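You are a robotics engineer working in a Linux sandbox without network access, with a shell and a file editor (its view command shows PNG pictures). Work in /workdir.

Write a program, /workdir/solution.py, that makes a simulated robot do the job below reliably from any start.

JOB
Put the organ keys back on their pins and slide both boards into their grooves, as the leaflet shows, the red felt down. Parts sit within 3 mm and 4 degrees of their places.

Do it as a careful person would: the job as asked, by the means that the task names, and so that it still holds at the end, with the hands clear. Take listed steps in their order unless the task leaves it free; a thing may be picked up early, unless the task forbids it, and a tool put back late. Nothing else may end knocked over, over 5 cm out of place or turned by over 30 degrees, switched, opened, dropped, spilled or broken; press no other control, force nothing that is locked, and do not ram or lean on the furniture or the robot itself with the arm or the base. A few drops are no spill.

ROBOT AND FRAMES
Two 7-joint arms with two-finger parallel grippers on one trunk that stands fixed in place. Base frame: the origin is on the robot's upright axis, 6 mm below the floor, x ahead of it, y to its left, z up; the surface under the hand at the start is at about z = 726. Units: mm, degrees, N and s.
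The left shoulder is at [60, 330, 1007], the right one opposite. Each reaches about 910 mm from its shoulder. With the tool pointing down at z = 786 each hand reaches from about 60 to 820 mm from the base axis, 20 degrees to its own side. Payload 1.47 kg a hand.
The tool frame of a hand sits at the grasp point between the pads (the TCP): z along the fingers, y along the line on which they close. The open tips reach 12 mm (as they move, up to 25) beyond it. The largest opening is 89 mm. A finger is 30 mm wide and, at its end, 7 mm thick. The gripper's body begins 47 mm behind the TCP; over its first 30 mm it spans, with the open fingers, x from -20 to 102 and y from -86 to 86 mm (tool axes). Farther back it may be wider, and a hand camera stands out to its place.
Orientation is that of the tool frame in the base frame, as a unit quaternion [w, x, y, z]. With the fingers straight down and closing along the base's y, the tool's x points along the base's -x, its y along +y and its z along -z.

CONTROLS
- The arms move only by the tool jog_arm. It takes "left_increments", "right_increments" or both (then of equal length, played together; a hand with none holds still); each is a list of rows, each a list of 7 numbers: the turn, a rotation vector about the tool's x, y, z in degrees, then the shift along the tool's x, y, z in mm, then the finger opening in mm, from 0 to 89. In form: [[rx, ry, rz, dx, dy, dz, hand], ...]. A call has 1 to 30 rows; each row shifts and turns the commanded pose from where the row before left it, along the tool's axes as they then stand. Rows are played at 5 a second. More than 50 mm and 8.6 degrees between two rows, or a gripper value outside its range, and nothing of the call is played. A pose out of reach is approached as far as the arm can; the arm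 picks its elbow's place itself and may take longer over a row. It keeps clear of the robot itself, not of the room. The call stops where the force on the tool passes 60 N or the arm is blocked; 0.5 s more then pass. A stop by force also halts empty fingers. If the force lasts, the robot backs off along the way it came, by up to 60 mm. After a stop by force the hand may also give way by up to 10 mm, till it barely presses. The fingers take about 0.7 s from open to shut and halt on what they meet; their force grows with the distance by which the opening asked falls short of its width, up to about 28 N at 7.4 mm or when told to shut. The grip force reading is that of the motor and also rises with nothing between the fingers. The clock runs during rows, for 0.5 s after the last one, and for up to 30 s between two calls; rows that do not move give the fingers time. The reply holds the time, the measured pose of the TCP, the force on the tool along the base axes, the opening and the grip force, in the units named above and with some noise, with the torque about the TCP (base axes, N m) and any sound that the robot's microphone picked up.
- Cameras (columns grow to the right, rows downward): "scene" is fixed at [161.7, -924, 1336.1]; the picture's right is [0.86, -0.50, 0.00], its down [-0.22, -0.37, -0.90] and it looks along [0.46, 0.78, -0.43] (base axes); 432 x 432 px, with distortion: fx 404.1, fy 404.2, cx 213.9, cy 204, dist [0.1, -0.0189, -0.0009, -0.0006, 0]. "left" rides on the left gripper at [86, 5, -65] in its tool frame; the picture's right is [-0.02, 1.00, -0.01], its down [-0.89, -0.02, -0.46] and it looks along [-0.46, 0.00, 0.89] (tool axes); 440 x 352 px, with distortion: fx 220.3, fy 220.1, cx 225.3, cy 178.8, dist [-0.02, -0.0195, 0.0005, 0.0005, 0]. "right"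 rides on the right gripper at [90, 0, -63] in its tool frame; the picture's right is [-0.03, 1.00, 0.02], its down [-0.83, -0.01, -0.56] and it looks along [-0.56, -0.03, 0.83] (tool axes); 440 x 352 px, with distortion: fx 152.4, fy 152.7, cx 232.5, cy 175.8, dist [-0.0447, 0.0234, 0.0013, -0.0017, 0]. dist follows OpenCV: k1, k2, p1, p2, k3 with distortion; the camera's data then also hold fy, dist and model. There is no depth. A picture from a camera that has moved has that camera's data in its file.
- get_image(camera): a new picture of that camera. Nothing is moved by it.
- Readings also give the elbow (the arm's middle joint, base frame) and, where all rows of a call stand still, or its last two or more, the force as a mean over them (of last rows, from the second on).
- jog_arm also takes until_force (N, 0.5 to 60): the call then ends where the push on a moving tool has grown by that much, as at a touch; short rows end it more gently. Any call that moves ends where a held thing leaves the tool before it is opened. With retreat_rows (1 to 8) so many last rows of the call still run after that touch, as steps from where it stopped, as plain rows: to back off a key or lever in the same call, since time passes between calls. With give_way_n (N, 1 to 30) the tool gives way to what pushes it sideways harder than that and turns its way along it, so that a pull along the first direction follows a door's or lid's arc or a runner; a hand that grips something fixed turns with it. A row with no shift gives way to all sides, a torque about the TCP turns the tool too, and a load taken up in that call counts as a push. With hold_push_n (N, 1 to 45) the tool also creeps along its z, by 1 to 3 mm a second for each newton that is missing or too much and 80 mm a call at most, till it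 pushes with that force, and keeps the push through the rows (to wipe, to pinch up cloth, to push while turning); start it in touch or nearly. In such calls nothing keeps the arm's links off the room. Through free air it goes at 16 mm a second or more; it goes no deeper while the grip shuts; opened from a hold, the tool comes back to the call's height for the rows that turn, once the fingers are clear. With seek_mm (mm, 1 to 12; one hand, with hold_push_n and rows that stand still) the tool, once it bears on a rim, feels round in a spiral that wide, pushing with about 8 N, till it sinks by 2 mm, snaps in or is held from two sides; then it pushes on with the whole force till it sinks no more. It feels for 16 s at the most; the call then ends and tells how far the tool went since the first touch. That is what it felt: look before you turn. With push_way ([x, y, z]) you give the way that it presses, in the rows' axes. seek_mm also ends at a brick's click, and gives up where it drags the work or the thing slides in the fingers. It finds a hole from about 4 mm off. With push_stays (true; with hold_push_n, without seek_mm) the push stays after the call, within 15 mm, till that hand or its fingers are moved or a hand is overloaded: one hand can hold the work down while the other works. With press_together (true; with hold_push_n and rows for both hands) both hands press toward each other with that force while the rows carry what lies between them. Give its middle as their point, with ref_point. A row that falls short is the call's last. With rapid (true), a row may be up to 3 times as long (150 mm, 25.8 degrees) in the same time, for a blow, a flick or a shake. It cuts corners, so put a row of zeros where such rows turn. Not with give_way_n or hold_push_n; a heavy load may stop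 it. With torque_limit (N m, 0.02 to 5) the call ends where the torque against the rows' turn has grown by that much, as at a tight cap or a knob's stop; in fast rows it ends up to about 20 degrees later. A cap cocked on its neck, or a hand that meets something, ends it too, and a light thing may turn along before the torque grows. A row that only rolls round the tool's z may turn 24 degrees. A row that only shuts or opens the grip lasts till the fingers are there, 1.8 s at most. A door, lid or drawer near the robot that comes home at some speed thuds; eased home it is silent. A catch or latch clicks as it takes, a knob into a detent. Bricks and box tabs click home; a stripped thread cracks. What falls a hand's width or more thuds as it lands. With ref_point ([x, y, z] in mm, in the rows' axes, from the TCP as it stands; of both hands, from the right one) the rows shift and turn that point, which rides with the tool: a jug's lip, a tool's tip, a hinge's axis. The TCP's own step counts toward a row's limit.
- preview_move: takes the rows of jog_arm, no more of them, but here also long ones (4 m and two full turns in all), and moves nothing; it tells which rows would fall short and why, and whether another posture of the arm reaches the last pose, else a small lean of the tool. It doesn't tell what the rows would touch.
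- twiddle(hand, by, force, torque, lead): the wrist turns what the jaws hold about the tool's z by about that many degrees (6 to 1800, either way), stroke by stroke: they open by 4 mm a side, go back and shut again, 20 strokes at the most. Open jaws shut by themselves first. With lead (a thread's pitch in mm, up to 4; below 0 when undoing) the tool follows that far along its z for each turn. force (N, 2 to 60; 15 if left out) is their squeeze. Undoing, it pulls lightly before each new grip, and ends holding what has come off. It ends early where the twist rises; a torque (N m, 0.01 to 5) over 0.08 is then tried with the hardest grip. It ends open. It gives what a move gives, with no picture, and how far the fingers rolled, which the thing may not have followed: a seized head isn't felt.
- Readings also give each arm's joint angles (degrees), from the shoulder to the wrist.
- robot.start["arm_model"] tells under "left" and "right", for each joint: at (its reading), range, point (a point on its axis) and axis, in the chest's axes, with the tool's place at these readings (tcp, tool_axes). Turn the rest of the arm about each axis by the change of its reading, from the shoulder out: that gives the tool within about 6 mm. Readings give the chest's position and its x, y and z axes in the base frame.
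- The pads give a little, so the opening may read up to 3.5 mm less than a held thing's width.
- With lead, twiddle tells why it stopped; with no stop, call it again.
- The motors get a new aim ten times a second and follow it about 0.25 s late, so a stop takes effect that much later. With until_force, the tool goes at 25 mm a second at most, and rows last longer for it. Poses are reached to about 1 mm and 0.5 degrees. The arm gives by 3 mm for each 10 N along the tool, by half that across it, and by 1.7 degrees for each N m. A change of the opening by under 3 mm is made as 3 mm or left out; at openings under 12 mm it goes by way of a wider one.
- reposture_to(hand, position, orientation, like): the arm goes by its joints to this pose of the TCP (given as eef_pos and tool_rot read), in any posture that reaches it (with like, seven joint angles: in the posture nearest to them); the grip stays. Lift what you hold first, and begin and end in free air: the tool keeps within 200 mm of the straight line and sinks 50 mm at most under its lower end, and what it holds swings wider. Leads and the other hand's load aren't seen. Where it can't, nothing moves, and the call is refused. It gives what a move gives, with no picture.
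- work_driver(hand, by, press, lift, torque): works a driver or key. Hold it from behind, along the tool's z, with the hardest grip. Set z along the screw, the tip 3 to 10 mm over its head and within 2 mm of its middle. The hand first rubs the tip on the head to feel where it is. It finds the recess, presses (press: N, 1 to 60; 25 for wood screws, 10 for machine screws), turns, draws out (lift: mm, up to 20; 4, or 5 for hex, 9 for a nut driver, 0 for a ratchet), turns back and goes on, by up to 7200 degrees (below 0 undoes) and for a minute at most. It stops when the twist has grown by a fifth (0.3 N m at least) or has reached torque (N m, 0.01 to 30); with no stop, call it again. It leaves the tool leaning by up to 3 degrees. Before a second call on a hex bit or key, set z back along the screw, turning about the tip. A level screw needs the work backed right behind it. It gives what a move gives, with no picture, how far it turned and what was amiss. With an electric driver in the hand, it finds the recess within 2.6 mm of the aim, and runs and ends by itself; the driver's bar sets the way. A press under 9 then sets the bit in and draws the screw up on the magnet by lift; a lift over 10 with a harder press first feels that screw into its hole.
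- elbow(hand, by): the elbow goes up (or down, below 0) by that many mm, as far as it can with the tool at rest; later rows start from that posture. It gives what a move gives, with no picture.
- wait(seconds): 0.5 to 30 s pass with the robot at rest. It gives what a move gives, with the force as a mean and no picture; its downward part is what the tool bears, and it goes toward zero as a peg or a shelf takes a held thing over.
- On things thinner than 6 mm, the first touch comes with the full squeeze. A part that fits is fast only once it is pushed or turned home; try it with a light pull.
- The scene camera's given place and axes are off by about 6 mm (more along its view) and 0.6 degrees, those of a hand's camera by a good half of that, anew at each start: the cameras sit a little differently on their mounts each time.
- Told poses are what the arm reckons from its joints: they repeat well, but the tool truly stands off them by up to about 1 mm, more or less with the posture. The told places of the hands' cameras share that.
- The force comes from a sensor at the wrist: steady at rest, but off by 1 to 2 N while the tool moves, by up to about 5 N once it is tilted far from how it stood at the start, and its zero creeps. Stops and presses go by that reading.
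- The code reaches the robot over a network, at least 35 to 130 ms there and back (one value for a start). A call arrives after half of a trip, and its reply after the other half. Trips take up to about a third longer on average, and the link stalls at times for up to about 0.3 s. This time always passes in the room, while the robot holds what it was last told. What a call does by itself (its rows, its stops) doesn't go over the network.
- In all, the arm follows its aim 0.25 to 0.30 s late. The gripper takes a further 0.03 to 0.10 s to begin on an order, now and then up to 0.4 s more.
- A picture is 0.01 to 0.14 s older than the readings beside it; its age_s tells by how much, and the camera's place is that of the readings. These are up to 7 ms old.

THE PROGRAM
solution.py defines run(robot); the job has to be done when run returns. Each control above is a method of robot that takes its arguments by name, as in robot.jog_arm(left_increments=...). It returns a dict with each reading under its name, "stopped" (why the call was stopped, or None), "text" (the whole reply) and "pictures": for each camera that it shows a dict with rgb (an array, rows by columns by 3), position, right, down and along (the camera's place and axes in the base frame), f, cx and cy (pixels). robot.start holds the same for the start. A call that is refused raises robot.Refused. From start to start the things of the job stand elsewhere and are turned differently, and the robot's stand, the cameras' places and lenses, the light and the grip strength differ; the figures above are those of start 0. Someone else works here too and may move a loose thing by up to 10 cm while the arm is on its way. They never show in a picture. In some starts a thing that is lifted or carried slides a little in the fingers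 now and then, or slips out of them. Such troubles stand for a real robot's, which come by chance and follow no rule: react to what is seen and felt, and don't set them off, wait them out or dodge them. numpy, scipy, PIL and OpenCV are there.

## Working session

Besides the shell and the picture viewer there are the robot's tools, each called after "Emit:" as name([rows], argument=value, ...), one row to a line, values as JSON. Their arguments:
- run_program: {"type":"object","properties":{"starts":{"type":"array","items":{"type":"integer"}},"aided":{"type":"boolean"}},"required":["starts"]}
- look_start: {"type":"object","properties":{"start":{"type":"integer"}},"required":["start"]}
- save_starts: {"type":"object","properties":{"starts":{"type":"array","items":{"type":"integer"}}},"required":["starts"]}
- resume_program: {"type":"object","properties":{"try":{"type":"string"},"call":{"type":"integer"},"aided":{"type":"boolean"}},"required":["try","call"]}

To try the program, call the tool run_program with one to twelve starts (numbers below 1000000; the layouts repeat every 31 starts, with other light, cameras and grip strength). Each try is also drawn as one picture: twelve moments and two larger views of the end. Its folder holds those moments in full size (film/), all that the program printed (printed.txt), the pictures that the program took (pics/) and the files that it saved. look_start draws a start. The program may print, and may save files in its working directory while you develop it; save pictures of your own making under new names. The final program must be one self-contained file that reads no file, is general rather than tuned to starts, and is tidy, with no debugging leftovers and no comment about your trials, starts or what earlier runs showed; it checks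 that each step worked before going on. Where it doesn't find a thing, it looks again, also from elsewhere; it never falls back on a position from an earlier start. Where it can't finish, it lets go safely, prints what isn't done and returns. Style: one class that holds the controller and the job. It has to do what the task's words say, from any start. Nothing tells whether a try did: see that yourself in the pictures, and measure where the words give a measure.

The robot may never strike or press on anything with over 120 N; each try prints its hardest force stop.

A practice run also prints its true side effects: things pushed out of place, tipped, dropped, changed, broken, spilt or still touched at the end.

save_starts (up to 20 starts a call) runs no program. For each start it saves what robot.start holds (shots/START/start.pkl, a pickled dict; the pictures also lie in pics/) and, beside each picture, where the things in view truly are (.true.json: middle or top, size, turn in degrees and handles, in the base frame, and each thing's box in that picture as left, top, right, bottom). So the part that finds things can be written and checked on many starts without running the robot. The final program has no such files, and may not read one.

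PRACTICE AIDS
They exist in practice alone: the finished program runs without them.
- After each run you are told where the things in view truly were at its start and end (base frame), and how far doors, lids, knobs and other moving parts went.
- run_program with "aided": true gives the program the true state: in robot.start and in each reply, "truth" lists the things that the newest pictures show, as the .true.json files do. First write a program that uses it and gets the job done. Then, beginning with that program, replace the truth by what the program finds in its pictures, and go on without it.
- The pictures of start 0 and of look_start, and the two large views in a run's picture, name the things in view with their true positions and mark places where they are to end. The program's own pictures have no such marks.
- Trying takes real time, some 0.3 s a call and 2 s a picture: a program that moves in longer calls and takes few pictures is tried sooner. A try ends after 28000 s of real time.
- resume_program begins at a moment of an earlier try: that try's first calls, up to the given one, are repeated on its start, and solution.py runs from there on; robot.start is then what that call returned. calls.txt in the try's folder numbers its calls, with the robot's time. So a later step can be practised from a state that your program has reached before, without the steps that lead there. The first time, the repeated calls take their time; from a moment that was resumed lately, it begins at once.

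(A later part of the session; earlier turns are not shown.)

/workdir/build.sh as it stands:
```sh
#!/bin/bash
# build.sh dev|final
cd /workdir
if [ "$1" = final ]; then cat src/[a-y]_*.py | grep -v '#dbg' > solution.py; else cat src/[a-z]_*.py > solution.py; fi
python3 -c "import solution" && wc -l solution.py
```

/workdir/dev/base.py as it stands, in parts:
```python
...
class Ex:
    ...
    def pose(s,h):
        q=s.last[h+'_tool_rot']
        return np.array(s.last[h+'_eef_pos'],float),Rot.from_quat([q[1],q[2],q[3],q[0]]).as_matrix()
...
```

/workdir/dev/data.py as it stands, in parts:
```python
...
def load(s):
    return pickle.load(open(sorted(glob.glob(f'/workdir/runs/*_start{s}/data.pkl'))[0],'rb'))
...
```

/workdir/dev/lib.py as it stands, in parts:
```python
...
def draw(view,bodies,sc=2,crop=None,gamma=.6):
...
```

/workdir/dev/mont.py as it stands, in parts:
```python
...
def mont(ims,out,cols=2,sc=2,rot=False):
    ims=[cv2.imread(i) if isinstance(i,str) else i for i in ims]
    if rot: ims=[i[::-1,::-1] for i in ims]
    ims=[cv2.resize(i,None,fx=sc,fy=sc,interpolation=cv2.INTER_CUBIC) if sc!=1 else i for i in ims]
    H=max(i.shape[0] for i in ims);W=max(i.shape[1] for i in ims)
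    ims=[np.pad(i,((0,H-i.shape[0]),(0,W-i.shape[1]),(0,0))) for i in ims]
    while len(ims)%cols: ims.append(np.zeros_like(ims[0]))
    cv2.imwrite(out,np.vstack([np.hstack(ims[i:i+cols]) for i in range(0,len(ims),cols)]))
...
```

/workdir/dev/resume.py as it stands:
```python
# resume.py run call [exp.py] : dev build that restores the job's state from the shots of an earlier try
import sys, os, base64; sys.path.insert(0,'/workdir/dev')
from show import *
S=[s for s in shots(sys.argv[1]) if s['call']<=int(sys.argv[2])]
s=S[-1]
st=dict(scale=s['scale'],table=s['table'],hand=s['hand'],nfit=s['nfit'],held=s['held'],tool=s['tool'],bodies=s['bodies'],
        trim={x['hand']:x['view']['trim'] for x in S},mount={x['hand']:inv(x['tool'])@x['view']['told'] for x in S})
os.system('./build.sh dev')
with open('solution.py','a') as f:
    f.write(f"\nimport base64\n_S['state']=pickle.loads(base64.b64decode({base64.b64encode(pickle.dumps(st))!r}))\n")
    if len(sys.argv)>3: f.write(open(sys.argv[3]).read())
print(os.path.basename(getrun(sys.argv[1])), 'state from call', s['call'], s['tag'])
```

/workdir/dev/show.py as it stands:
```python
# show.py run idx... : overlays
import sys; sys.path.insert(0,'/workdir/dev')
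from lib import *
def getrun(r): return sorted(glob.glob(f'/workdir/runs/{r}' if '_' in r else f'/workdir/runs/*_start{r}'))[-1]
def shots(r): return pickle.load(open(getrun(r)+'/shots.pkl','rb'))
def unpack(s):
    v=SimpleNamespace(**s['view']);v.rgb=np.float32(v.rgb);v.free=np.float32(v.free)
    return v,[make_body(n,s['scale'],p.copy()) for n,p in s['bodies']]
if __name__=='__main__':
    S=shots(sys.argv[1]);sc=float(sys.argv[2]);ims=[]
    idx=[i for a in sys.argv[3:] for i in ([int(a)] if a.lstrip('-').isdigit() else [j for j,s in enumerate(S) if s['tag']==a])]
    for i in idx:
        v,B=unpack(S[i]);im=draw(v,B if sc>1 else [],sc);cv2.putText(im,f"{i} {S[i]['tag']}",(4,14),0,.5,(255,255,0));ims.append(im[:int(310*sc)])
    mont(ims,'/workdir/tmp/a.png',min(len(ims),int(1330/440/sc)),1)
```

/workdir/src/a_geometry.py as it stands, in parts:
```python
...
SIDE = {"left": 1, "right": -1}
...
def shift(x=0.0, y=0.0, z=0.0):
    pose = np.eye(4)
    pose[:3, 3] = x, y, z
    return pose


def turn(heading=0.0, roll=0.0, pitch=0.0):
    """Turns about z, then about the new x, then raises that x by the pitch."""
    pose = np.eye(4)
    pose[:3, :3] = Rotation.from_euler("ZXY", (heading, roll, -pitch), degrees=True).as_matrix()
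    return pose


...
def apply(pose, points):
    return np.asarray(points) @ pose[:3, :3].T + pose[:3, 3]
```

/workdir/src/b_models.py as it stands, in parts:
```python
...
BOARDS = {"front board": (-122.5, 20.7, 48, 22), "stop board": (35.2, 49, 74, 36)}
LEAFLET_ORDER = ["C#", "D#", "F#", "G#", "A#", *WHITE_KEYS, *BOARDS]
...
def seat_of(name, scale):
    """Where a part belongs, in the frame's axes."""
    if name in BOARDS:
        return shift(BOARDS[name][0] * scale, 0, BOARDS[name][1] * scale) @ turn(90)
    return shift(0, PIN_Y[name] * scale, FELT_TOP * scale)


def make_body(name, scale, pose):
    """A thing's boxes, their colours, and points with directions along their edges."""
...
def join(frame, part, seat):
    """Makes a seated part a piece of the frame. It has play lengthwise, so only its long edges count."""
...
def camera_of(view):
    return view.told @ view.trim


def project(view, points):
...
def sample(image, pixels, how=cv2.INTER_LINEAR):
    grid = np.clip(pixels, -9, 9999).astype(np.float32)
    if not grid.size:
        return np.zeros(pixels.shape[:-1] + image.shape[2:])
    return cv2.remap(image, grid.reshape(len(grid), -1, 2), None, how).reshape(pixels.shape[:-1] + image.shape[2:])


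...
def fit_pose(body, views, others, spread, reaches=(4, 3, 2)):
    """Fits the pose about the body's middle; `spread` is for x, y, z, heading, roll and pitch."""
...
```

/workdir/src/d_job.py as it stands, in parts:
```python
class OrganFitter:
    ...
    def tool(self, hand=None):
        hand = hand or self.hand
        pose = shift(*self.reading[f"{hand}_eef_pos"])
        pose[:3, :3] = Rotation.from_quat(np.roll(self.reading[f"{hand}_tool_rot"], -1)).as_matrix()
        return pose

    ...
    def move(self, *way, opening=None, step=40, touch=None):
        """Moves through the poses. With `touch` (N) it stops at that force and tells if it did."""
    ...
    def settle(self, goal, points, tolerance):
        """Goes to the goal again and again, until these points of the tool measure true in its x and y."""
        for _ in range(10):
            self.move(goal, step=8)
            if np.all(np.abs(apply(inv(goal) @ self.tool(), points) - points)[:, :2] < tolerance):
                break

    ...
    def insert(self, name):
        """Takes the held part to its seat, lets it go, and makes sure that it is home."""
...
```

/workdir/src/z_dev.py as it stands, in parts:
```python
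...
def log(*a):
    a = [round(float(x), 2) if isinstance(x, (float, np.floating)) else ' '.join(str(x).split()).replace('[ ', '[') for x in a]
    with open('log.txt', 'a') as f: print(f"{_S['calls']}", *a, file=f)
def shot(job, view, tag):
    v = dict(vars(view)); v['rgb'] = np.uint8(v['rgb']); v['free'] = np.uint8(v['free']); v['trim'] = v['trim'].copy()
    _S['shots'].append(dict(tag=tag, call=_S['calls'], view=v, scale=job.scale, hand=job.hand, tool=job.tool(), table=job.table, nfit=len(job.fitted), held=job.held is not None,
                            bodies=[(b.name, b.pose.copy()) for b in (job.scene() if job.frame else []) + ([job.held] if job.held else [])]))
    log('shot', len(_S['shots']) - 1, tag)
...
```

```bash
cd /workdir; for s in 2 4 5; do echo == $s; ./L $s 200 999 | grep -e seating -e insert -e pressed -e feel -e along | sed -e 's/^[0-9]* //' | tr '\n' '|' | sed -e 's/|insert/\ninsert/g' | cut -c1-420; echo; done; ./L 5 495 508 a | cut -c1-170; python3 -c "
import json;print([ (t['name'],t['centre']) for t in json.load(open('shots/4/pics/000_scene.true.json'))['things'] if 'frame' in t['name']])"
```

```text
== 2
insert A# at [0.04 -0.04 12.01] [-0.11 -0.14 -1.75]|seating A# 0.56 0.56 [-0.9 0.42]|pressed 8 0.24
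insert C at [-0.27 -0.01 21.06] [0.15 0.06 -1.32]|seating C 0.65 0.11 [25.78 17.75]|pressed 8 0.56
insert D at [-0.58 0.03 18.87] [-0.13 -0.17 -1.5 ]|seating D 0.59 0.59 [-2.05 -0.16]|pressed 8 0.46
insert E at [-0.12 0.35 20.41] [0.09 0.06 -1.22]|seating E 0.67 0.67 [-2.67 1 ]|pressed 8 0.44
insert F at [-0.32 -0.14 19.29] [0.1 0.16 -1.62]|seating F 0.58 0.52 [6.46 -0.14]|pressed 8 0.45
insert G at [-0.62 0.47 19.23] [-0.08 -0.05 -1.62]|seating G 0.55 0.53 [5.26 -0.27]|pressed 8 0.35
insert A at [0.14 0.35 18.54] [0.06 -0.04 -1.59]|seating A 0.59 0.55 [3.38 1 ]|pressed 8 0.35|

== 4
insert A# at [-0.84 -0.1 10.75] [-0.01 -0.09 -1.74]|seating A# 0.47 0.47 [-3.45 0.53]|pressed 8 0.41
insert C at [-0.1 0.14 21.1 ] [0.06 0.25 -1.18]|seating C 0.62 0.29 [-7.38 21.33]|pressed 8 0.41
insert D at [-0.54 0.15 20.42] [-0.18 -0.02 -1.7 ]|seating D 0.49 0.49 [1.98 -1.49]|pressed 8 0.31
insert E at [-0.31 -0.19 20.79] [-0.02 -0.15 -1.48]|seating E 0.65 0.65 [0.69 1.23]|pressed 8 1.01
insert F at [-0.47 -0.15 20.7 ] [-0.2 0.31 -1.49]|seating F 0.6 0.6 [-0.58 -3.38]|pressed 8 0.31
insert G at [-0.27 0.39 20.82] [-0.12 -0.02 -1.73]|seating G 0.55 0.55 [3.11 -1.88]|pressed 8 0.21
insert A at [-0.83 -0.12 20.05] [-0.02 0.05 -1.55]|seating A 0.64 0.64 [-0.84 -1.1 ]|pressed 8 0.12
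insert B at [-0.6 -0.08 19.46] [0.09 0.12 -1.41]|seating B 0.66 0.66 [0.58 -0.27]|pressed 8 0.12
insert C' at [-0.9 -0.17 18.34] [-0.26 -0.03 -1.88]|seating C' 0.66 0.51 [18.82 19.36]|pressed 8 0.22|feel 0 False [97.43 0.09 -4.74 -107.02 -0.68 4.39]|along -0.01|feel 0 False [101.81 0.44 -7.86 -102.79 -0.08 -2.77]
insert front board at [0.19 0.31 12.72] [0.14 0.1 0.19]|seating front board 0.54 0.52 [0.46 1.37]|pressed 8 -0.96|feel 0 False [97.05 -0.3 -4.62 -107.42 -0.23 4.31]|along 2.96|feel 0 True [105.37 0.01 -7.31 -99.27 0.09 -4.2 ]|feel 1 True [104.59 -0.64 -5.94 -100.01 1.16 -1.04]|feel -1 True [105.11 0.94 -7.48 -99.48 -0.72 -2.32]|feel 2 True [105.01 0.02 -7.75 -99.59 1.26 -2.64]|feel -2 True [104.97 0.75 -7.42 -99.62 -
insert stop board at [3.58 -0.13 1.09] [-0.02 -0.08 0.11]|seating stop board 0.44 0.44 [-0.71 -0.77]|pressed 8 -0.31|

== 5
seating G# 0.45 0.45 [-1.71 -0.74]|pressed 8 0.8
insert A# at [-0.13 -0.11 3.59] [-0.24 0.03 -1.82]|seating A# 0.43 0.43 [0.46 1.14]|pressed 8 0.79
insert C at [-0.45 0.56 20.55] [-0.21 0.01 -1.61]|seating C 0.5 0.5 [-5.7 0.26]|pressed 8 0.92
insert D at [-0.79 0.27 19.69] [-0.14 0.17 -1.57]|seating D 0.57 0.57 [0.43 0.15]|pressed 8 0.81
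insert E at [-1.06 -0.17 20.8 ] [0.02 -0.15 -1.83]|seating E 0.66 0.65 [3.18 0.79]|pressed 8 0.9
insert F at [-0.19 -0.16 21.79] [0.06 0.16 -1.67]|seating F 0.54 0.49 [5.57 0.92]|pressed 8 0.79
insert G at [-0.68 0.14 20.69] [-0.2 0 -1.66]|seating G 0.47 0.47 [-0.46 0.42]|pressed 8 0.58
insert A at [-0.4 0.12 21.75] [-0.28 -0.01 -1.4 ]|seating A 0.61 0.49 [4.76 1.89]|pressed 8 0.66
insert B at [-0.24 -0.5 19.83] [0.06 0.18 -1.57]|seating B 0.52 0.52 [2.61 -0.4 ]|pressed 8 0.95
insert C' at [-0.83 0.24 23.61] [0.06 0.02 -1.51]|seating C' 0.6 0.4 [26.57 19.48]|pressed 8 21.45|pressed 16 18.55|pressed 28 16.75|Traceback (most recent call last): File "solution.py", line 942, in work self.insert(name) if plan.final else self.set_down() ~~~~~~~~~~~^^^^^^ File "solution.py", line 887, in insert self.press(p|

495 mv r [617.67 -146.98 812.34 17.07 0.02 -1.02] err [0.23 0.78 -0.24 0.17 0.04 -0.13] w 23.1 F [0.2, -0.3, -0.3] [0.02, 0.0, 0.03]
496 mv r [617.67 -146.98 812.34 17.07 0.02 -1.02] err [0.33 -0.42 0.56 0.17 0.04 -0.13] w 23.1 F [0.0, -0.1, -0.1] [0.01, -0.02, 0.02]
497 mv r [617.87 -147.23 788.36 17.16 0.04 -1.09] err [-0.67 0.33 13.84 -0.03 0 0.05] w 23.1 F [0.1, -0.2, 0.2] [0.06, -0.06, -0.04] TOUCH
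497 insert C' at [-0.83 0.24 23.61] [0.06 0.02 -1.51]
498 mv r [617.2 -146.9 802.2 17.15 0.04 -1.06] err [0 0 0 -0.01 0 0.03] w 28.3 F [0.1, -0.3, 0.1] [0.03, -0.01, 0.03]
499 mv r [617.2 -146.9 837.2 17.14 0.04 -1.05] err [-0.3 -0.3 0.2 -0.01 0 0.01] w 28.3 F [0.2, -0.2, 0.0] [0.02, 0.0, 0.02]
500 mv r [572.63 -81.57 841.77 15.75 0.19 17.19] err [0.17 0.37 -0.67 -0.24 0.12 0.14] w 88.8 F [0.4, -0.4, 0.0] [0.03, 0.04, 0.05]
501 seating C' 0.6 0.4 [26.57 19.48]
501 frame fit 0.38 [-0.16 0.32] -0.18
502 mv r [707.31 -115.22 847.35 16.66 -0.02 20 ] err [0.29 -0.88 -0.15 -0.12 -0.24 0.22] w 0.0 F [0.5, -0.3, -0.2] [0.02, 0.04, 0.04]
503 mv r [707.31 -115.22 819.35 16.66 -0.02 20 ] err [-0.11 0.62 0.35 -0.12 -0.24 0.22] w 0.0 F [0.4, -0.2, 0.0] [0.01, 0.04, 0.03]
504 mv r [707.24 -114.85 781.55 16.6 -0.14 20.11] err [0.16 0.45 27.25 -0.05 -0.1 0 ] w 0.0 F [0.5, -0.4, -0.1] [0.04, 0.04, 0.05] TOUCH
504 pressed 8 21.45
505 mv r [707.4 -114.4 779.02 16.57 -0.2 20.11] err [-0.8 0.9 26.88 0.1 0.01 0.23] w 0.0 F [-0.9, 0.4, 1.9] [0.04, 0.1, 0.03] TOUCH
505 pressed 16 18.55
506 mv r [706.6 -113.5 775.02 16.62 -0.19 20.23] err [0.9 -0.8 29.08 0.04 -0.08 -0.12] w 0.0 F [-0.5, 0.3, 3.2] [0.04, 0.07, 0.04] TOUCH
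506 pressed 28 16.75
507 mv r [707.5 -114.3 770.35 16.64 -0.23 20.17] err [2.1 -1 18.25 -0.1 -0.07 0.28] w 0.0 F [-9.8, -6.1, 27.6] [-0.25, 0.48, 0.04]
507 TROUBLE C' the arm fell short of its aim
508 mv r [709.6 -115.3 847.55 16.59 -0.26 20.3 ] err [-1.2 0.5 -20.15 0.02 0.35 -0.15] w 0.0 F [0.8, 0.0, -0.2] [-0.01, 0.07, 0.02]
508 Traceback (most recent call last): File "solution.py", line 942, in work self.insert(name) if plan.final else self.set_down() ~~~~~~~~~~~^^^^^^ File "solution.py", li
508 END clock 937.2 real 1006.53 cpu 44.29
[('key frame', [677.0, 49.0, 759.0])]
```

```bash
cd /workdir; n=$(grep -a 'plan stop' runs/016_start4/log.txt | head -1 | cut -d' ' -f1); ./L 4 $n 999 | cut -c1-150; n=$(grep -a 'along' runs/016_start4/log.txt | tail -1 | cut -d' ' -f1); ./L 4 $((n-2)) $((n+6)) a | cut -c1-170
cat > tmp/e1.py <<'E'
def exp(job):
    seat=job.seat('C','left'); R=seat[:3,:3]
    over=lambda x,y,h: seat@shift(x,y,h)@inv(job.grip)
    job.move(over(0,0,34),over(-80,0,34),step=10)
    for x in (-80,-103,-125):
        for h in (32,25,21,18):
            job.move(over(x,-1,32),step=6)
            job.settle(over(x,-1,32),apply(job.grip,[(53,0,0),(127,0,0)]),(.6,.4))
            t=job.move(over(x,-1,h),touch=2,step=1)
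            left=inv(seat)@job.tool()@job.grip
            log('down',x,h,t,apply(left,[(127,0,0)]).ravel(),np.array(job.reading['left_ft_force'])@R,np.array(job.reading['left_moment'])@R)
            for i in range(8):
                job.move(seat@shift(0,.7)@inv(seat)@job.aim['left'])
                F=np.array(job.reading['left_ft_force'])@R
                if F[1]<-.8: break
            left=inv(seat)@job.tool()@job.grip
            log('side',x,h,apply(left,[(0,0,0),(127,0,0)]).ravel(),F,np.array(job.reading['left_moment'])@R)
            job.move(over(x,-1,h),over(x,-1,32),step=3)
E
python3 dev/resume.py 012_start0 230 tmp/e1.py; sed -i 's/job.frame, job.fitted, job.loose = .*/job.frame, job.loose, job.fitted = B[0], B[1 + st["nfit"]:], list(st.get("fitted") or [b.name for b in B[1:1 + st["nfit"]]])\n    for n in job.fitted: join(job.frame, make_body(n, job.scale, np.eye(4)), seat_of(n, job.scale))/; s/nfit=len(job.fitted)/nfit=0, fitted=list(job.fitted)/' src/z_dev.py; sed -i "s/nfit=s\['nfit'\],/nfit=s['nfit'] if int(os.path.basename(getrun(sys.argv[1]))[:3])!=16 else 0,fitted=s.get('fitted',LEAFLET_ORDER[:s['nfit']]),/" dev/resume.py; python3 dev/resume.py 012_start0 230 tmp/e1.py
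```

```text
552 pressed 8 -0.96
552 plan stop board right final False cost 14.22 room 3.59 [0 4.14 48.69 180 12 0 ] 19.71
557 pick fit 0.53 [0.87 0.46 -0.19] [-0.03 0.01 0 ]
561 grip 11.8 12.18 [-0.35 0 48.4 0 0 -0.09]
567 set down -2.1
567 plan stop board right final True cost 0.0 room 3.6 [0 0 49.14 0 0 0 ] 17.18
572 pick fit 0.47 [-0.14 0.06 -0.02] [0 0 0.]
576 grip 11.8 12.18 [-0.07 0 48.62 0 0 0.23]
579 held fit 0.53 0.53 [1.01 0.23 0 ] [-0.12 -0.03 -0.02]
579 frame fit 0.36 [-0.97 0.59] -0.2
581 held fit 0.45 0.44 [3.65 0 -0.7 ] [-0.12 0 -0.95]
581 frame fit 0.39 [-0.19 0.12] 0.02
583 feel 0 False [97.05 -0.3 -4.62 -107.42 -0.23 4.31]
584 along 2.96
586 feel 0 True [105.37 0.01 -7.31 -99.27 0.09 -4.2 ]
597 feel 1 True [104.59 -0.64 -5.94 -100.01 1.16 -1.04]
608 feel -1 True [105.11 0.94 -7.48 -99.48 -0.72 -2.32]
619 feel 2 True [105.01 0.02 -7.75 -99.59 1.26 -2.64]
622 feel -2 True [104.97 0.75 -7.42 -99.62 -0.94 -2.17]
625 feel 0.5 False [105.55 -0.39 -7.27 -99.09 0.29 -4.24]
627 insert stop board at [3.58 -0.13 1.09] [-0.02 -0.08 0.11]
632 seating stop board 0.44 0.44 [-0.71 -0.77]
632 frame fit 0.29 [0.61 -0.61] 0.03
635 pressed 8 -0.31
636 END clock 1159.8 real 1237.18 cpu 53.97
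625 mv r [680.35 -154.52 840.88 81.12 0.02 0.08] err [-0.05 0.42 0.22 -0.04 -0.32 0.27] w 11.8 F [0.3, 0.2, -0.6] [-0.02, 0.04, -0.01]
625 feel 0.5 False [105.55 -0.39 -7.27 -99.09 0.29 -4.24]
626 mv r [680.2 -155.47 839.78 81.12 0.02 1.2 ] err [-0.2 0.67 0.32 0.12 -0.16 0.03] w 11.8 F [0.7, 1.9, -1.0] [0.04, 0.04, -0.02]
627 mv r [680.08 -155.07 822.51 81.18 -0.07 1.21] err [0.52 0.07 0.39 0.06 0 0.09] w 11.8 F [0.3, 1.3, -0.2] [0.12, 0.03, 0.0] TOUCH
627 insert stop board at [3.58 -0.13 1.09] [-0.02 -0.08 0.11]
629 mv r [680.6 -155 822.9 81.21 -0.06 1.26] err [0.1 -0.3 0.1 0.03 0 0.05] w 16.3 F [0.4, 0.1, -0.2] [-0.02, 0.07, 0.0]
630 mv r [680.66 -155.18 857.96 81.22 -0.06 1.28] err [-0.36 0.18 0.24 0.01 0 0.02] w 16.3 F [0.2, 0.2, -0.4] [-0.01, 0.05, -0.01]
631 mv r [564.03 -133.64 854.27 -9.17 0.39 27.47] err [-0.23 -0.26 0.23 0.15 -0.09 -0.23] w 88.8 F [0.6, 0.3, 0.0] [-0.02, 0.1, -0.04]
632 seating stop board 0.44 0.44 [-0.71 -0.77]
632 frame fit 0.29 [0.61 -0.61] 0.03
633 mv r [679.56 -147.38 896.21 81.05 -0.01 20 ] err [0.44 -0.42 -0.21 0.11 -0.16 0.02] w 0.0 F [0.3, 0.4, -0.2] [-0.04, 0.05, 0.02]
1013 solution.py
012_start0 state from call 222 aim
1014 solution.py
012_start0 state from call 222 aim
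```

Emit:
resume_program(try="012_start0", call=230)

```text
start 0: the program ran to its end; ended at 617 s after 149 calls; force stops 0; side effects: octave c is still touched; picture: runs/017_start0/film.png
truly, at the start (base frame, mm): key frame middle [617.0, -38.0, 763.0], turned -101.0 degrees; white organ key middle [686.0, 314.0, 741.0], turned 80.0 degrees; black organ key middle [629.0, -250.0, 747.0], turned 103.0 degrees; white organ key middle [670.0, 222.0, 741.0], turned 80.0 degrees; black organ key middle [620.0, -305.0, 747.0], turned 95.0 degrees; white organ key middle [640.0, -457.0, 741.0], turned 99.0 degrees; white organ key middle [669.0, 129.0, 741.0], turned 73.0 degrees; black organ key middle [633.0, -332.0, 747.0], turned 95.0 degrees; white organ key middle [697.0, 348.0, 741.0], turned 85.0 degrees; black organ key middle [821.0, 218.0, 747.0], turned -10.0 degrees; white organ key middle [661.0, 175.0, 741.0], turned 80.0 degrees; black organ key middle [655.0, -402.0, 747.0], turned 101.0 degrees; white organ key middle [681.0, 281.0, 741.0], turned -97.0 degrees; white organ key middle [635.0, -502.0, 741.0], turned 99.0 degrees; low front board middle [768.0, -383.0, 743.0], turned 102.0 degrees; felted stop board middle [628.0, -367.0, 750.0], turned -172.0 degrees
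truly, at the end (base frame, mm): key frame middle [617.0, -38.0, 763.0], turned -101.0 degrees; white organ key middle [518.0, 66.0, 795.0], turned -101.0 degrees; black organ key middle [665.0, 28.0, 770.0], turned -101.0 degrees; white organ key middle [670.0, 222.0, 741.0], turned 80.0 degrees; black organ key middle [650.0, -41.0, 770.0], turned -102.0 degrees; white organ key middle [640.0, -457.0, 741.0], turned 99.0 degrees; white organ key middle [669.0, 129.0, 741.0], turned 73.0 degrees; black organ key middle [644.0, -67.0, 770.0], turned -102.0 degrees; white organ key middle [697.0, 348.0, 741.0], turned 85.0 degrees; black organ key middle [640.0, -94.0, 770.0], turned -101.0 degrees; white organ key middle [661.0, 175.0, 741.0], turned 80.0 degrees; black organ key middle [658.0, -2.0, 770.0], turned -101.0 degrees; white organ key middle [681.0, 281.0, 741.0], turned -97.0 degrees; white organ key middle [635.0, -502.0, 741.0], turned 99.0 degrees; low front board middle [768.0, -383.0, 743.0], turned 102.0 degrees; felted stop board middle [628.0, -367.0, 750.0], turned -172.0 degrees
```

```bash
cd /workdir && W=420 ./L 0 0 999 | cut -c1-420
```

```text
11 down -80 32 False [47.71 -1.88 31.15] [-0.22 0.06 0.1 ] [0 -0.03 0.01]
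16 side -80 32 [-79.49 1.38 32.32 47.5 0.8 31.53] [-0.87 -2.31 0.3 ] [-0.04 -0.05 -0.21]
20 down -80 25 False [46.59 -1.22 23.82] [-0.1 -0.02 0.3 ] [0.02 -0.03 0.03]
24 side -80 25 [-80.71 1.24 25.04 46.29 1.17 24.47] [-0.04 -0.82 -0.1 ] [-0.06 -0.02 -0.11]
29 down -80 21 False [46.73 -1.47 20.54] [-0.18 -0.14 0.3 ] [0.02 -0.04 0.02]
33 side -80 21 [-80.32 1.12 20.76 46.68 0.79 20.47] [-0.32 -0.98 0.7 ] [0 -0.09 -0.08]
39 down -80 18 False [47.23 0.04 17.71] [-0.1 -0.02 0.4 ] [0.01 -0.02 0.02]
43 side -80 18 [-80.05 1.16 18.47 46.95 0.84 18.44] [-0.45 -1.31 0.4 ] [-0.04 -0.02 -0.17]
47 down -103 32 False [23.93 -1.05 32.21] [-0.29 -0.06 0.1 ] [0.01 -0.05 0.03]
53 side -103 32 [-102.88 1.92 31.7 24.12 1.09 32.1 ] [-0.61 -2.06 0.3 ] [-0.06 -0.03 -0.23]
62 down -103 25 False [23.98 -2.29 24.39] [-0.33 0.14 0.1 ] [-0.02 -0.05 0.01]
68 side -103 25 [-103.34 2.22 25.09 23.66 1.14 25.31] [0.33 -1.67 -0.1 ] [-0.07 -0.04 -0.25]
74 down -103 21 False [24.28 -1.28 20.01] [0 0 0.1] [-0.01 -0.02 0.03]
79 side -103 21 [-102.58 1.57 21.19 24.42 1.25 21.38] [0.04 -1.22 0.1 ] [0 -0.01 -0.13]
86 down -103 18 False [23.37 -1.57 18.44] [-0.29 -0.06 0.2 ] [0.02 -0.03 0.02]
90 side -103 18 [-103.63 1.21 18.29 23.37 1.14 18.51] [-0.41 -1 0.2 ] [-0.02 -0.04 -0.12]
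94 down -125 32 False [2.46 -0.62 31.86] [-0.1 -0.02 0.3 ] [-0.01 -0.01 0.02]
102 side -125 32 [-124.95 4.66 32.57 2.05 4.59 32.46] [-0.1 -0.02 0.2 ] [0.01 -0.02 0.02]
109 down -125 25 False [2.31 -0.56 24.5 ] [-0.08 -0.12 -0.1 ] [0.02 -0.01 0.01]
117 side -125 25 [-124.84 4.63 25.76 2.16 4.81 25.5 ] [-0.2 -0.04 0.2 ] [0.02 -0.04 0.01]
124 down -125 21 False [1.82 0.19 20.91] [-0.25 0.26 0 ] [-0.03 -0.04 0.01]
132 side -125 21 [-125.4 5.27 21.38 1.6 5.45 21.51] [-0.29 -0.06 0.4 ] [0 -0.04 0.02]
138 down -125 18 False [1.96 -0.86 16.87] [-0.22 0.06 0.5 ] [-0.01 -0.04 0.03]
146 side -125 18 [-124.75 3.23 18.31 2.25 3.15 18.76] [-0.59 -2.16 0.7 ] [-0.09 -0.01 0.02]
147 END clock 617.1 real 221.63 cpu 0.99
```

```bash
cd /workdir; python3 - <<'E'
import sys; sys.path.insert(0,'dev')
from show import *
ims=[]
g=lambda v:np.uint8(255*(v.rgb[...,::-1]/255)**.7)
for r in ('016_start2','016_start4'):
    S=shots(r)
    A=[s for s in S if s['tag']=='after' and s['bodies'][-1][0] in ('D','E','G')]
    for s in A:
        v,B=unpack(s); k=s['scale']; F=B[0]
        for n in LEAFLET_ORDER[:s['nfit']+1]:
            if n!='C': join(F,make_body(n,k,np.eye(4)),seat_of(n,k))
        p=make_body('C',k,np.eye(4)); seat=F.pose@seat_of('C',k); T=[]
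        for h,pi in product((0,3,6,9,12),(-4,-2,0,2,4)):
            p.pose=seat@shift(z=h)@turn(pitch=pi); T.append((fit_pose(p,[v],[F],(.5,.2,1.5,.1,.5,1),(3,2)),p.pose))
        su,P=max(T,key=lambda t:t[0]); print(r,s['call'],round(su,2),apply(inv(seat)@P,[(p.low[0],0,0),(p.high[0],0,0)])[:,2])
    v,B=unpack(A[0]); ims.append(cv2.resize(g(v),None,fx=3,fy=3,interpolation=cv2.INTER_CUBIC)[0:950,250:850])
cv2.imwrite('tmp/a.png',np.hstack(ims))
E
n=$(grep -a 'seating C ' runs/016_start2/log.txt | head -1 | cut -d' ' -f1); ./L 2 $n $((n+5)) a | cut -c1-150
```

```text
016_start2 291 0.65 [-2.77 15.16]
016_start2 354 0.69 [-2.56 15.64]
016_start2 411 0.69 [-3.67 15.29]
016_start4 300 0.67 [-3.11 10.54]
016_start4 323 0.67 [-3.88  3.6 ]
016_start4 396 0.62 [-3.17 10.25]
257 seating C 0.65 0.11 [25.78 17.75]
257 frame fit 0.48 [0.33 -0.14] -0.24
258 mv l [687.92 88.86 855.84 5.51 -0.01 20 ] err [-0.02 0.04 0.16 0.07 -0.03 -0.4 ] w 0.0 F [-0.3, -0.7, -0.1] [0.1, -0.03, 0.04]
259 mv l [687.92 88.86 827.84 5.51 -0.01 20 ] err [0.28 -0.56 -0.34 0.11 0.17 0.2 ] w 0.0 F [-0.2, -0.8, -0.1] [0.11, -0.02, 0.04]
260 mv l [688.09 88.52 790.31 5.56 0.08 20.1 ] err [-0.69 -2.42 6.09 -0.14 -0.36 0.3 ] w 0.0 F [1.3, -3.8, 0.6] [0.07, -0.05, 0.02] TOUCH
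260 pressed 8 0.56
260 plan D left final False cost 10.4 room 3.5 [-15 0 29.69 180 0 0 ] 19.92
261 mv l [687.4 86.1 860.2 5.49 -0.1 20.25] err [-0.3 2.5 -0.2 -0.14 0.08 -0.19] w 0.0 F [-0.3, -0.9, -0.1] [0.13, -0.04, 0.06]
262 mv l [679.03 269.75 806.09 18.98 0 0 ] err [0.07 0.85 -0.29 -0.22 0 0 ] w 40.0 F [-0.2, -0.1, -0.2] [0.0, -0.01, 0.0]
```

View /workdir/tmp/a.png

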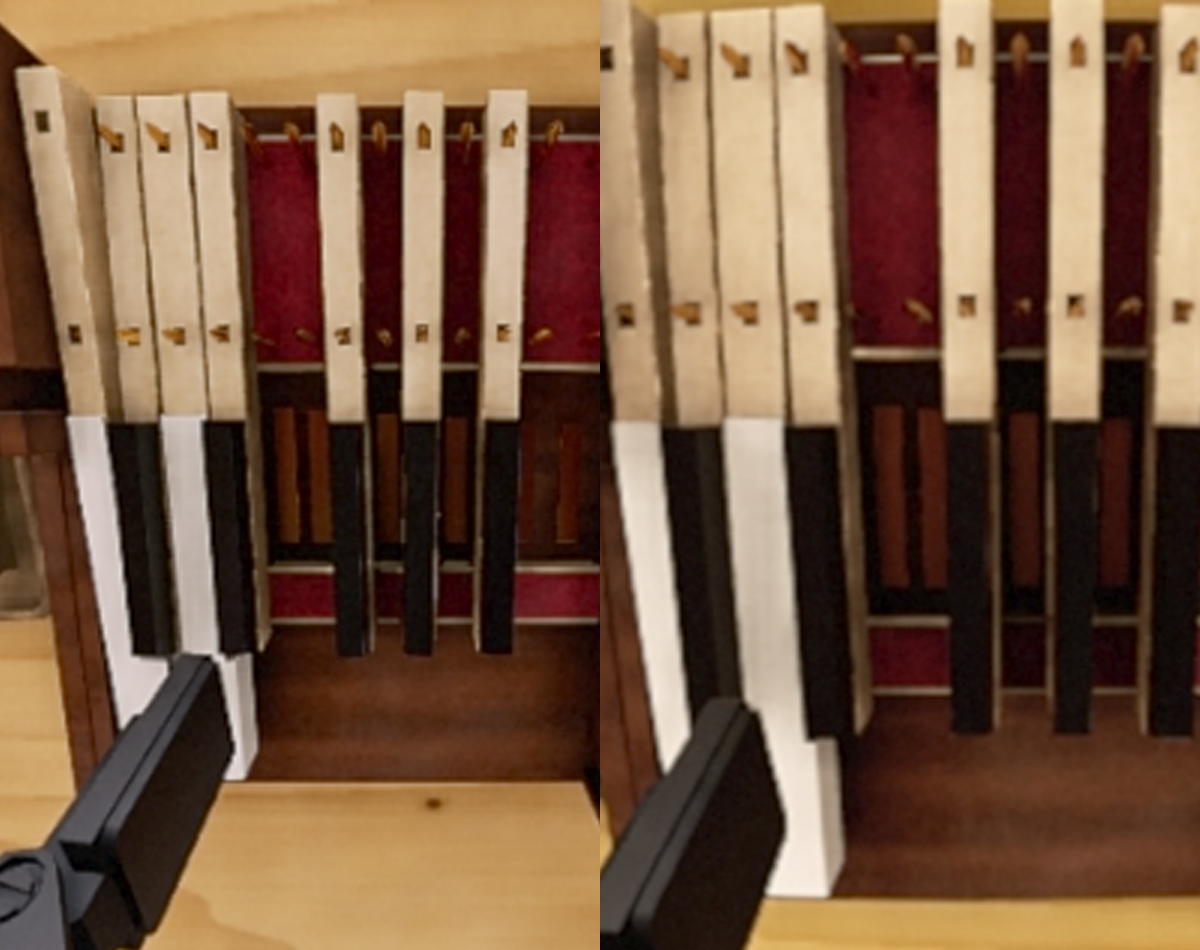

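```bash
cd /workdir && ./L 2 294 300 | cut -c1-150; grep -a -e 'found E' -e 'found B' runs/016_start2/log.txt | cut -c1-100; ./L 2 448 460 a | cut -c1-190; python3 - <<'E'
import sys; sys.path.insert(0,'dev')
from show import *
S=shots('016_start2')
ims=[]
for s in S:
    if s['call']==298 or 452<=s['call']<=467:
        v,B=unpack(s); print(s['call'],s['tag']); ims.append(draw(v,B if s['call']<458 else [],1))
mont(ims[:6],'/workdir/tmp/a.png',3,1)
E
```

```text
295 pressed 8 0.46
295 plan E left final False cost 10.4 room 3.5 [-15 0 29.73 180 0 0 ] 16.81
298 pick fit 0.08 [-0.79 -0.57 -0.01] [0.18 0 0 ]
298 TROUBLE E the part is no longer where it was
55 found E 0.78 [648.91 335.1 730.74] [-170.42 -0. -0.01]
55 found B 0.72 [780.01 -362.64 731.75] [-151.01 0. -0.01]
324 found E 0.73 [643.61 395.64 730.56] [-162.22 -0. 0.01]
324 found B 0.74 [779.91 -362.85 731.83] [-150.99 -0. -0.01]
492 found B 0.29 [623.5 35.72 731.36] [12.94 -0. 0. ]
518 found B 0.58 [613.78 63.09 731.45] [5.71 0. -0. ]
448 mv l [375.8 -10.7 753.4 -104.7 0.04 0.18] err [0 0 0 -0.26 0.07 0.05] w 16.8 F [-0.3, -0.3, 0.3] [0.02, -0.01, 0.01]
449 mv l [375.8 -10.7 788.4 -104.82 0.08 0.21] err [-0.3 0.5 0 -0.13 0.04 0.02] w 16.8 F [-0.1, -0.2, -0.1] [0.03, 0.01, 0.0]
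449 set down -0.5
449 plan B left final True cost 1.7 room 3.5 [-9 0 34.23 0 0 0 ] 16.81
450 mv l [375.62 -10.4 860.2 -104.89 0.09 0.22] err [0.18 0.8 0 -0.06 0.02 0.01] w 16.8 F [-0.1, -0.1, 0.0] [0.01, 0.01, 0.01]
451 mv l [377.17 -5.36 804.42 75.46 -0.02 0.03] err [-0.27 -0.24 -0.52 0 -0.14 -0.01] w 39.6 F [-0.5, 0.0, 0.3] [-0.01, -0.03, 0.01]
452 pick fit 0.73 [0.38 0.37 -0.17] [-0.12 0 0.01]
453 mv l [376.88 -4.9 791.26 75.34 -0.02 0.04] err [0.52 -0.1 0.14 0.12 -0.23 -0.09] w 16.8 F [-0.2, -0.2, 0.2] [0.02, -0.02, 0.01]
454 mv l [376.88 -4.9 791.26 75.34 -0.02 0.04] err [0.02 -0.8 0.44 0.12 0.36 0.08] w 16.8 F [-0.3, -0.1, 0.3] [0.01, -0.02, 0.01]
455 mv l [376.82 -5.32 759.52 75.4 0.16 0.08] err [0.08 0.12 -0.32 0.06 0.18 0.04] w 16.8 F [-0.2, -0.1, 0.3] [0.0, -0.01, 0.0]
456 mv l [376.87 -5.25 759.33 75.43 0.25 0.1 ] err [0.03 -0.05 -0.03 0.03 0.09 0.02] w 11.5 F [-0.2, -0.1, 0.3] [0.0, -0.01, 0.01]
456 grip 11.5 11.81 [-9.4 0 34.27 0 0 0.08]
457 mv l [376.89 -5.28 779.31 75.44 0.3 0.11] err [-0.49 0.88 -0.41 0.01 0.05 0.01] w 11.5 F [-0.3, -0.2, -0.1] [0.02, -0.02, 0.0]
458 mv l [612.69 -51.41 842.82 5.8 0 -1.43] err [-17.19 1.61 -1.12 4.76 -0.2 -0.09] w 0.0 F [0.0, -0.4, 0.5] [0.06, 0.01, 0.0] stopped in row 12 (left hand): the held thing left the tool; th
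458 TROUBLE B the part slipped out of the fingers
459 mv l [595.5 -49.8 860.2 8.18 -0.1 -1.47] err [-0.2 -0.2 -0.5 2.38 -0.1 -0.04] w 0.0 F [-0.2, -0.2, 0.2] [0.02, 0.0, 0.0]
460 mv l [462.8 -122.84 886.63 -3.41 -4.04 22.44] err [1.2 -2.26 -0.03 1.28 -0.21 -0.19] w 88.8 F [-0.4, -1.0, 0.2] [0.14, -0.02, 0.06]
298 pick
452 pick
461 look
463 look
465 look
467 look
```

View /workdir/tmp/a.png

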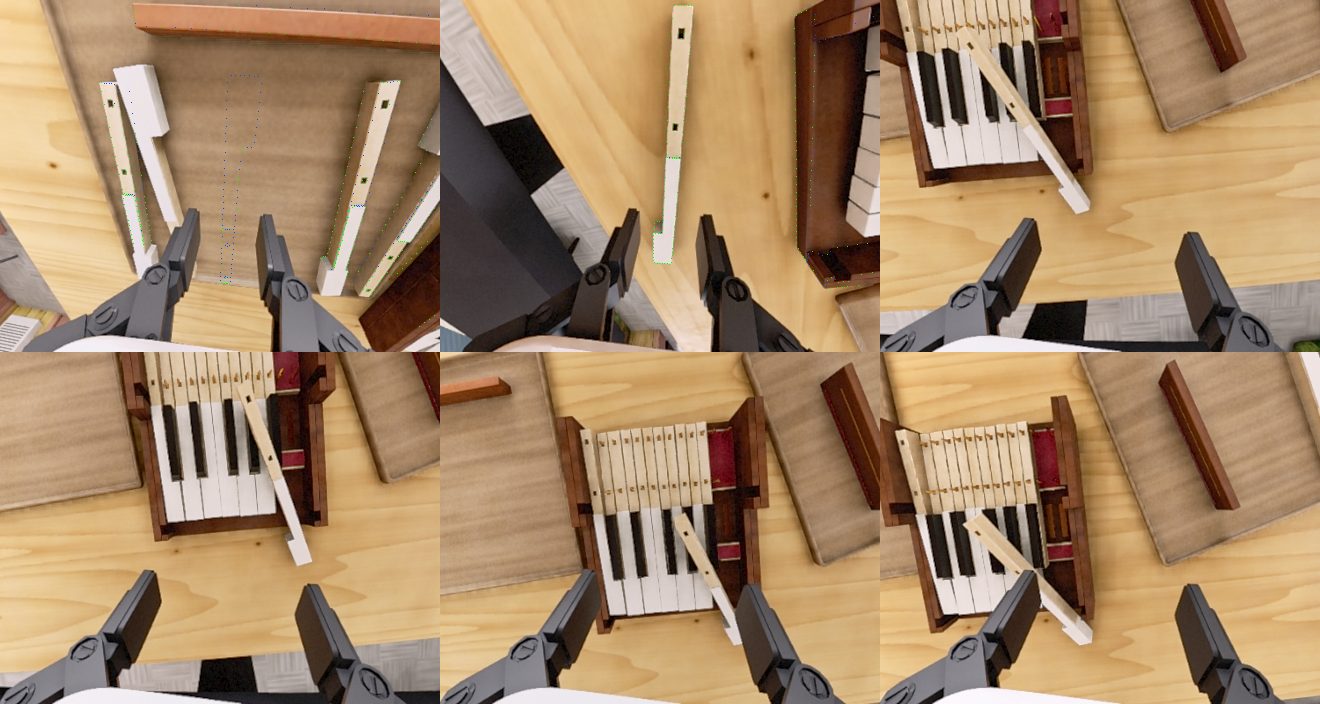

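```bash
cd /workdir
python3 - <<'E'
import sys; sys.path.insert(0,'dev')
from show import *
S=shots('016_start4')
ims=[]
g=lambda v:np.uint8(255*(v.rgb[...,::-1]/255)**.6)
sel=[s for s in S if s['call']>500 and s['tag']!='after']
print([(s['call'],s['tag']) for s in sel])
for s in sel[-18:]:
    v,B=unpack(s); im=g(v); cv2.putText(im,f"{s['call']} {s['tag']}",(84,14),0,.5,(255,255,0)); ims.append(im[:290,80:380])
mont(ims[:16],'/workdir/tmp/a.png',4,1)
E
```

```text
[(502, 'aim'), (510, 'look'), (516, 'look'), (518, 'pick'), (525, 'aim'), (527, 'aim'), (544, 'low'), (549, 'look'), (555, 'look'), (557, 'pick'), (564, 'bench'), (570, 'look'), (572, 'pick'), (579, 'aim'), (581, 'aim'), (628, 'low'), (632, 'look')]
```

View /workdir/tmp/a.png

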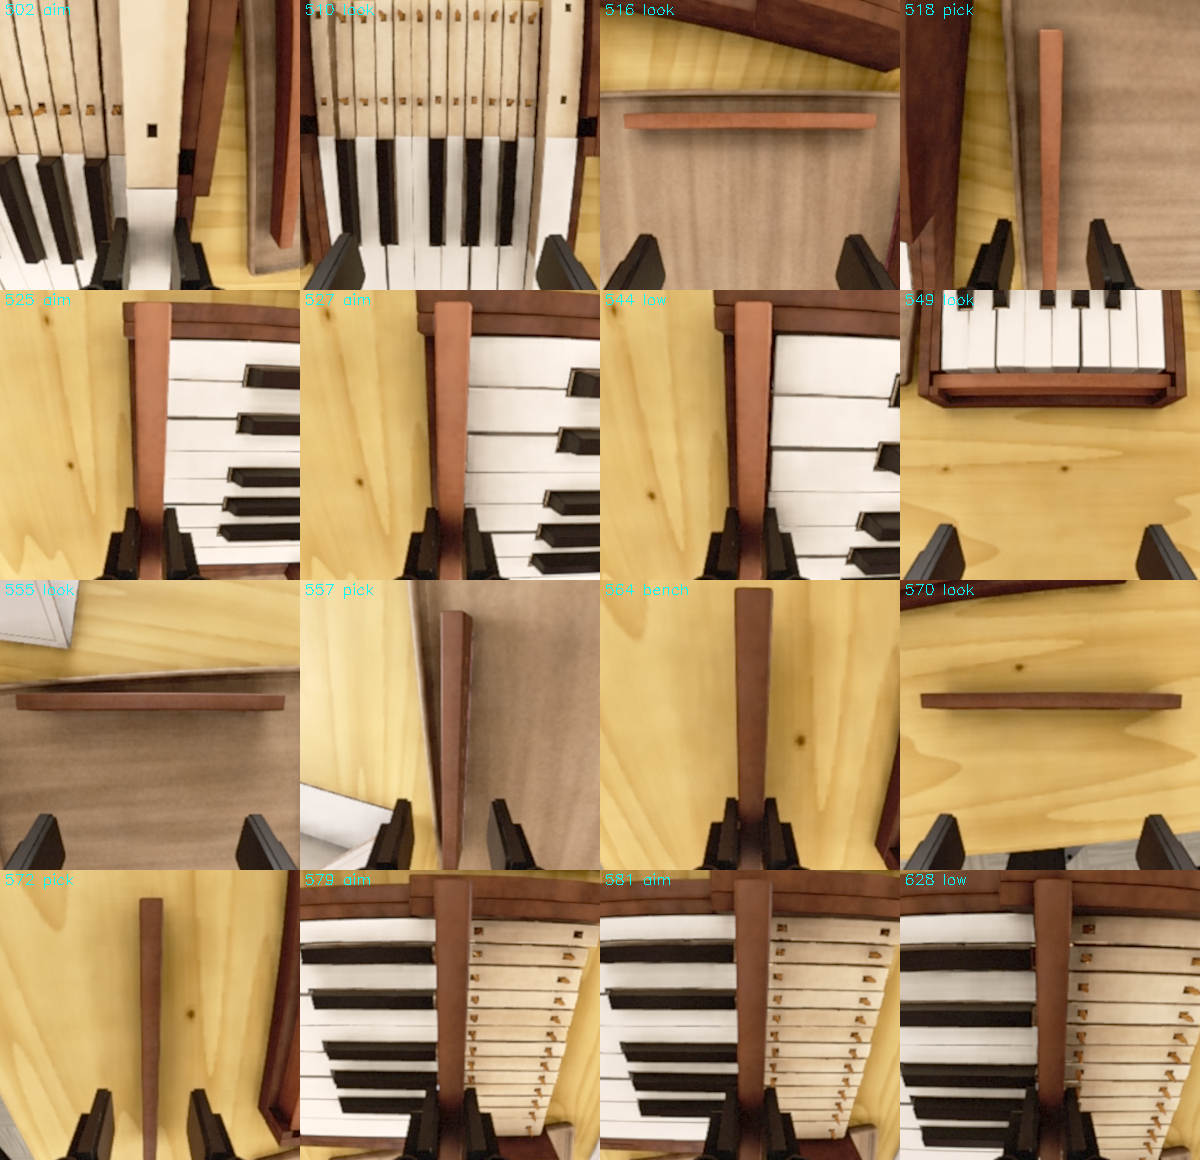

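```bash
cd /workdir && python3 - <<'E'
import sys; sys.path.insert(0,'dev')
from show import *
rows=[]
for r in ('016_start2','016_start4','016_start5','012_start0'):
  S=shots(r)
  for nm in BOARDS:
    row=[]
    for side in (1,-1):
        best=(0,np.zeros((150,660,3),np.uint8))
        for s in S:
            P=[p for n,p in s['bodies'] if n==nm]
            if not P or s['held']: continue
            P=P[0]; k=s['scale']; v=SimpleNamespace(**s['view']); v.rgb=np.float32(v.rgb); v.free=np.float32(v.free)
            if apply(inv(P),camera_of(v)[:3,3])[1]*side<20: continue
            g=np.stack(np.meshgrid(np.arange(-110,110,1/3),[6*side],np.arange(42,-8,-1/3)),-1)[0].transpose(1,0,2)*k
            px=project(v,apply(P,g)); q=sample(v.free,px).mean()**2*norm(px[0,330]-px[-1,330])
            if q>best[0]: best=(q,np.uint8(255*(sample(v.rgb,px,cv2.INTER_CUBIC).clip(0,255)[...,::-1]/255)**.6))
        row.append(best[1])
    rows.append(np.hstack(row)[(36 if nm[0]=='f' else 0):])
cv2.imwrite('tmp/a.png',np.vstack(rows))
E
```

```text
(no output)
```

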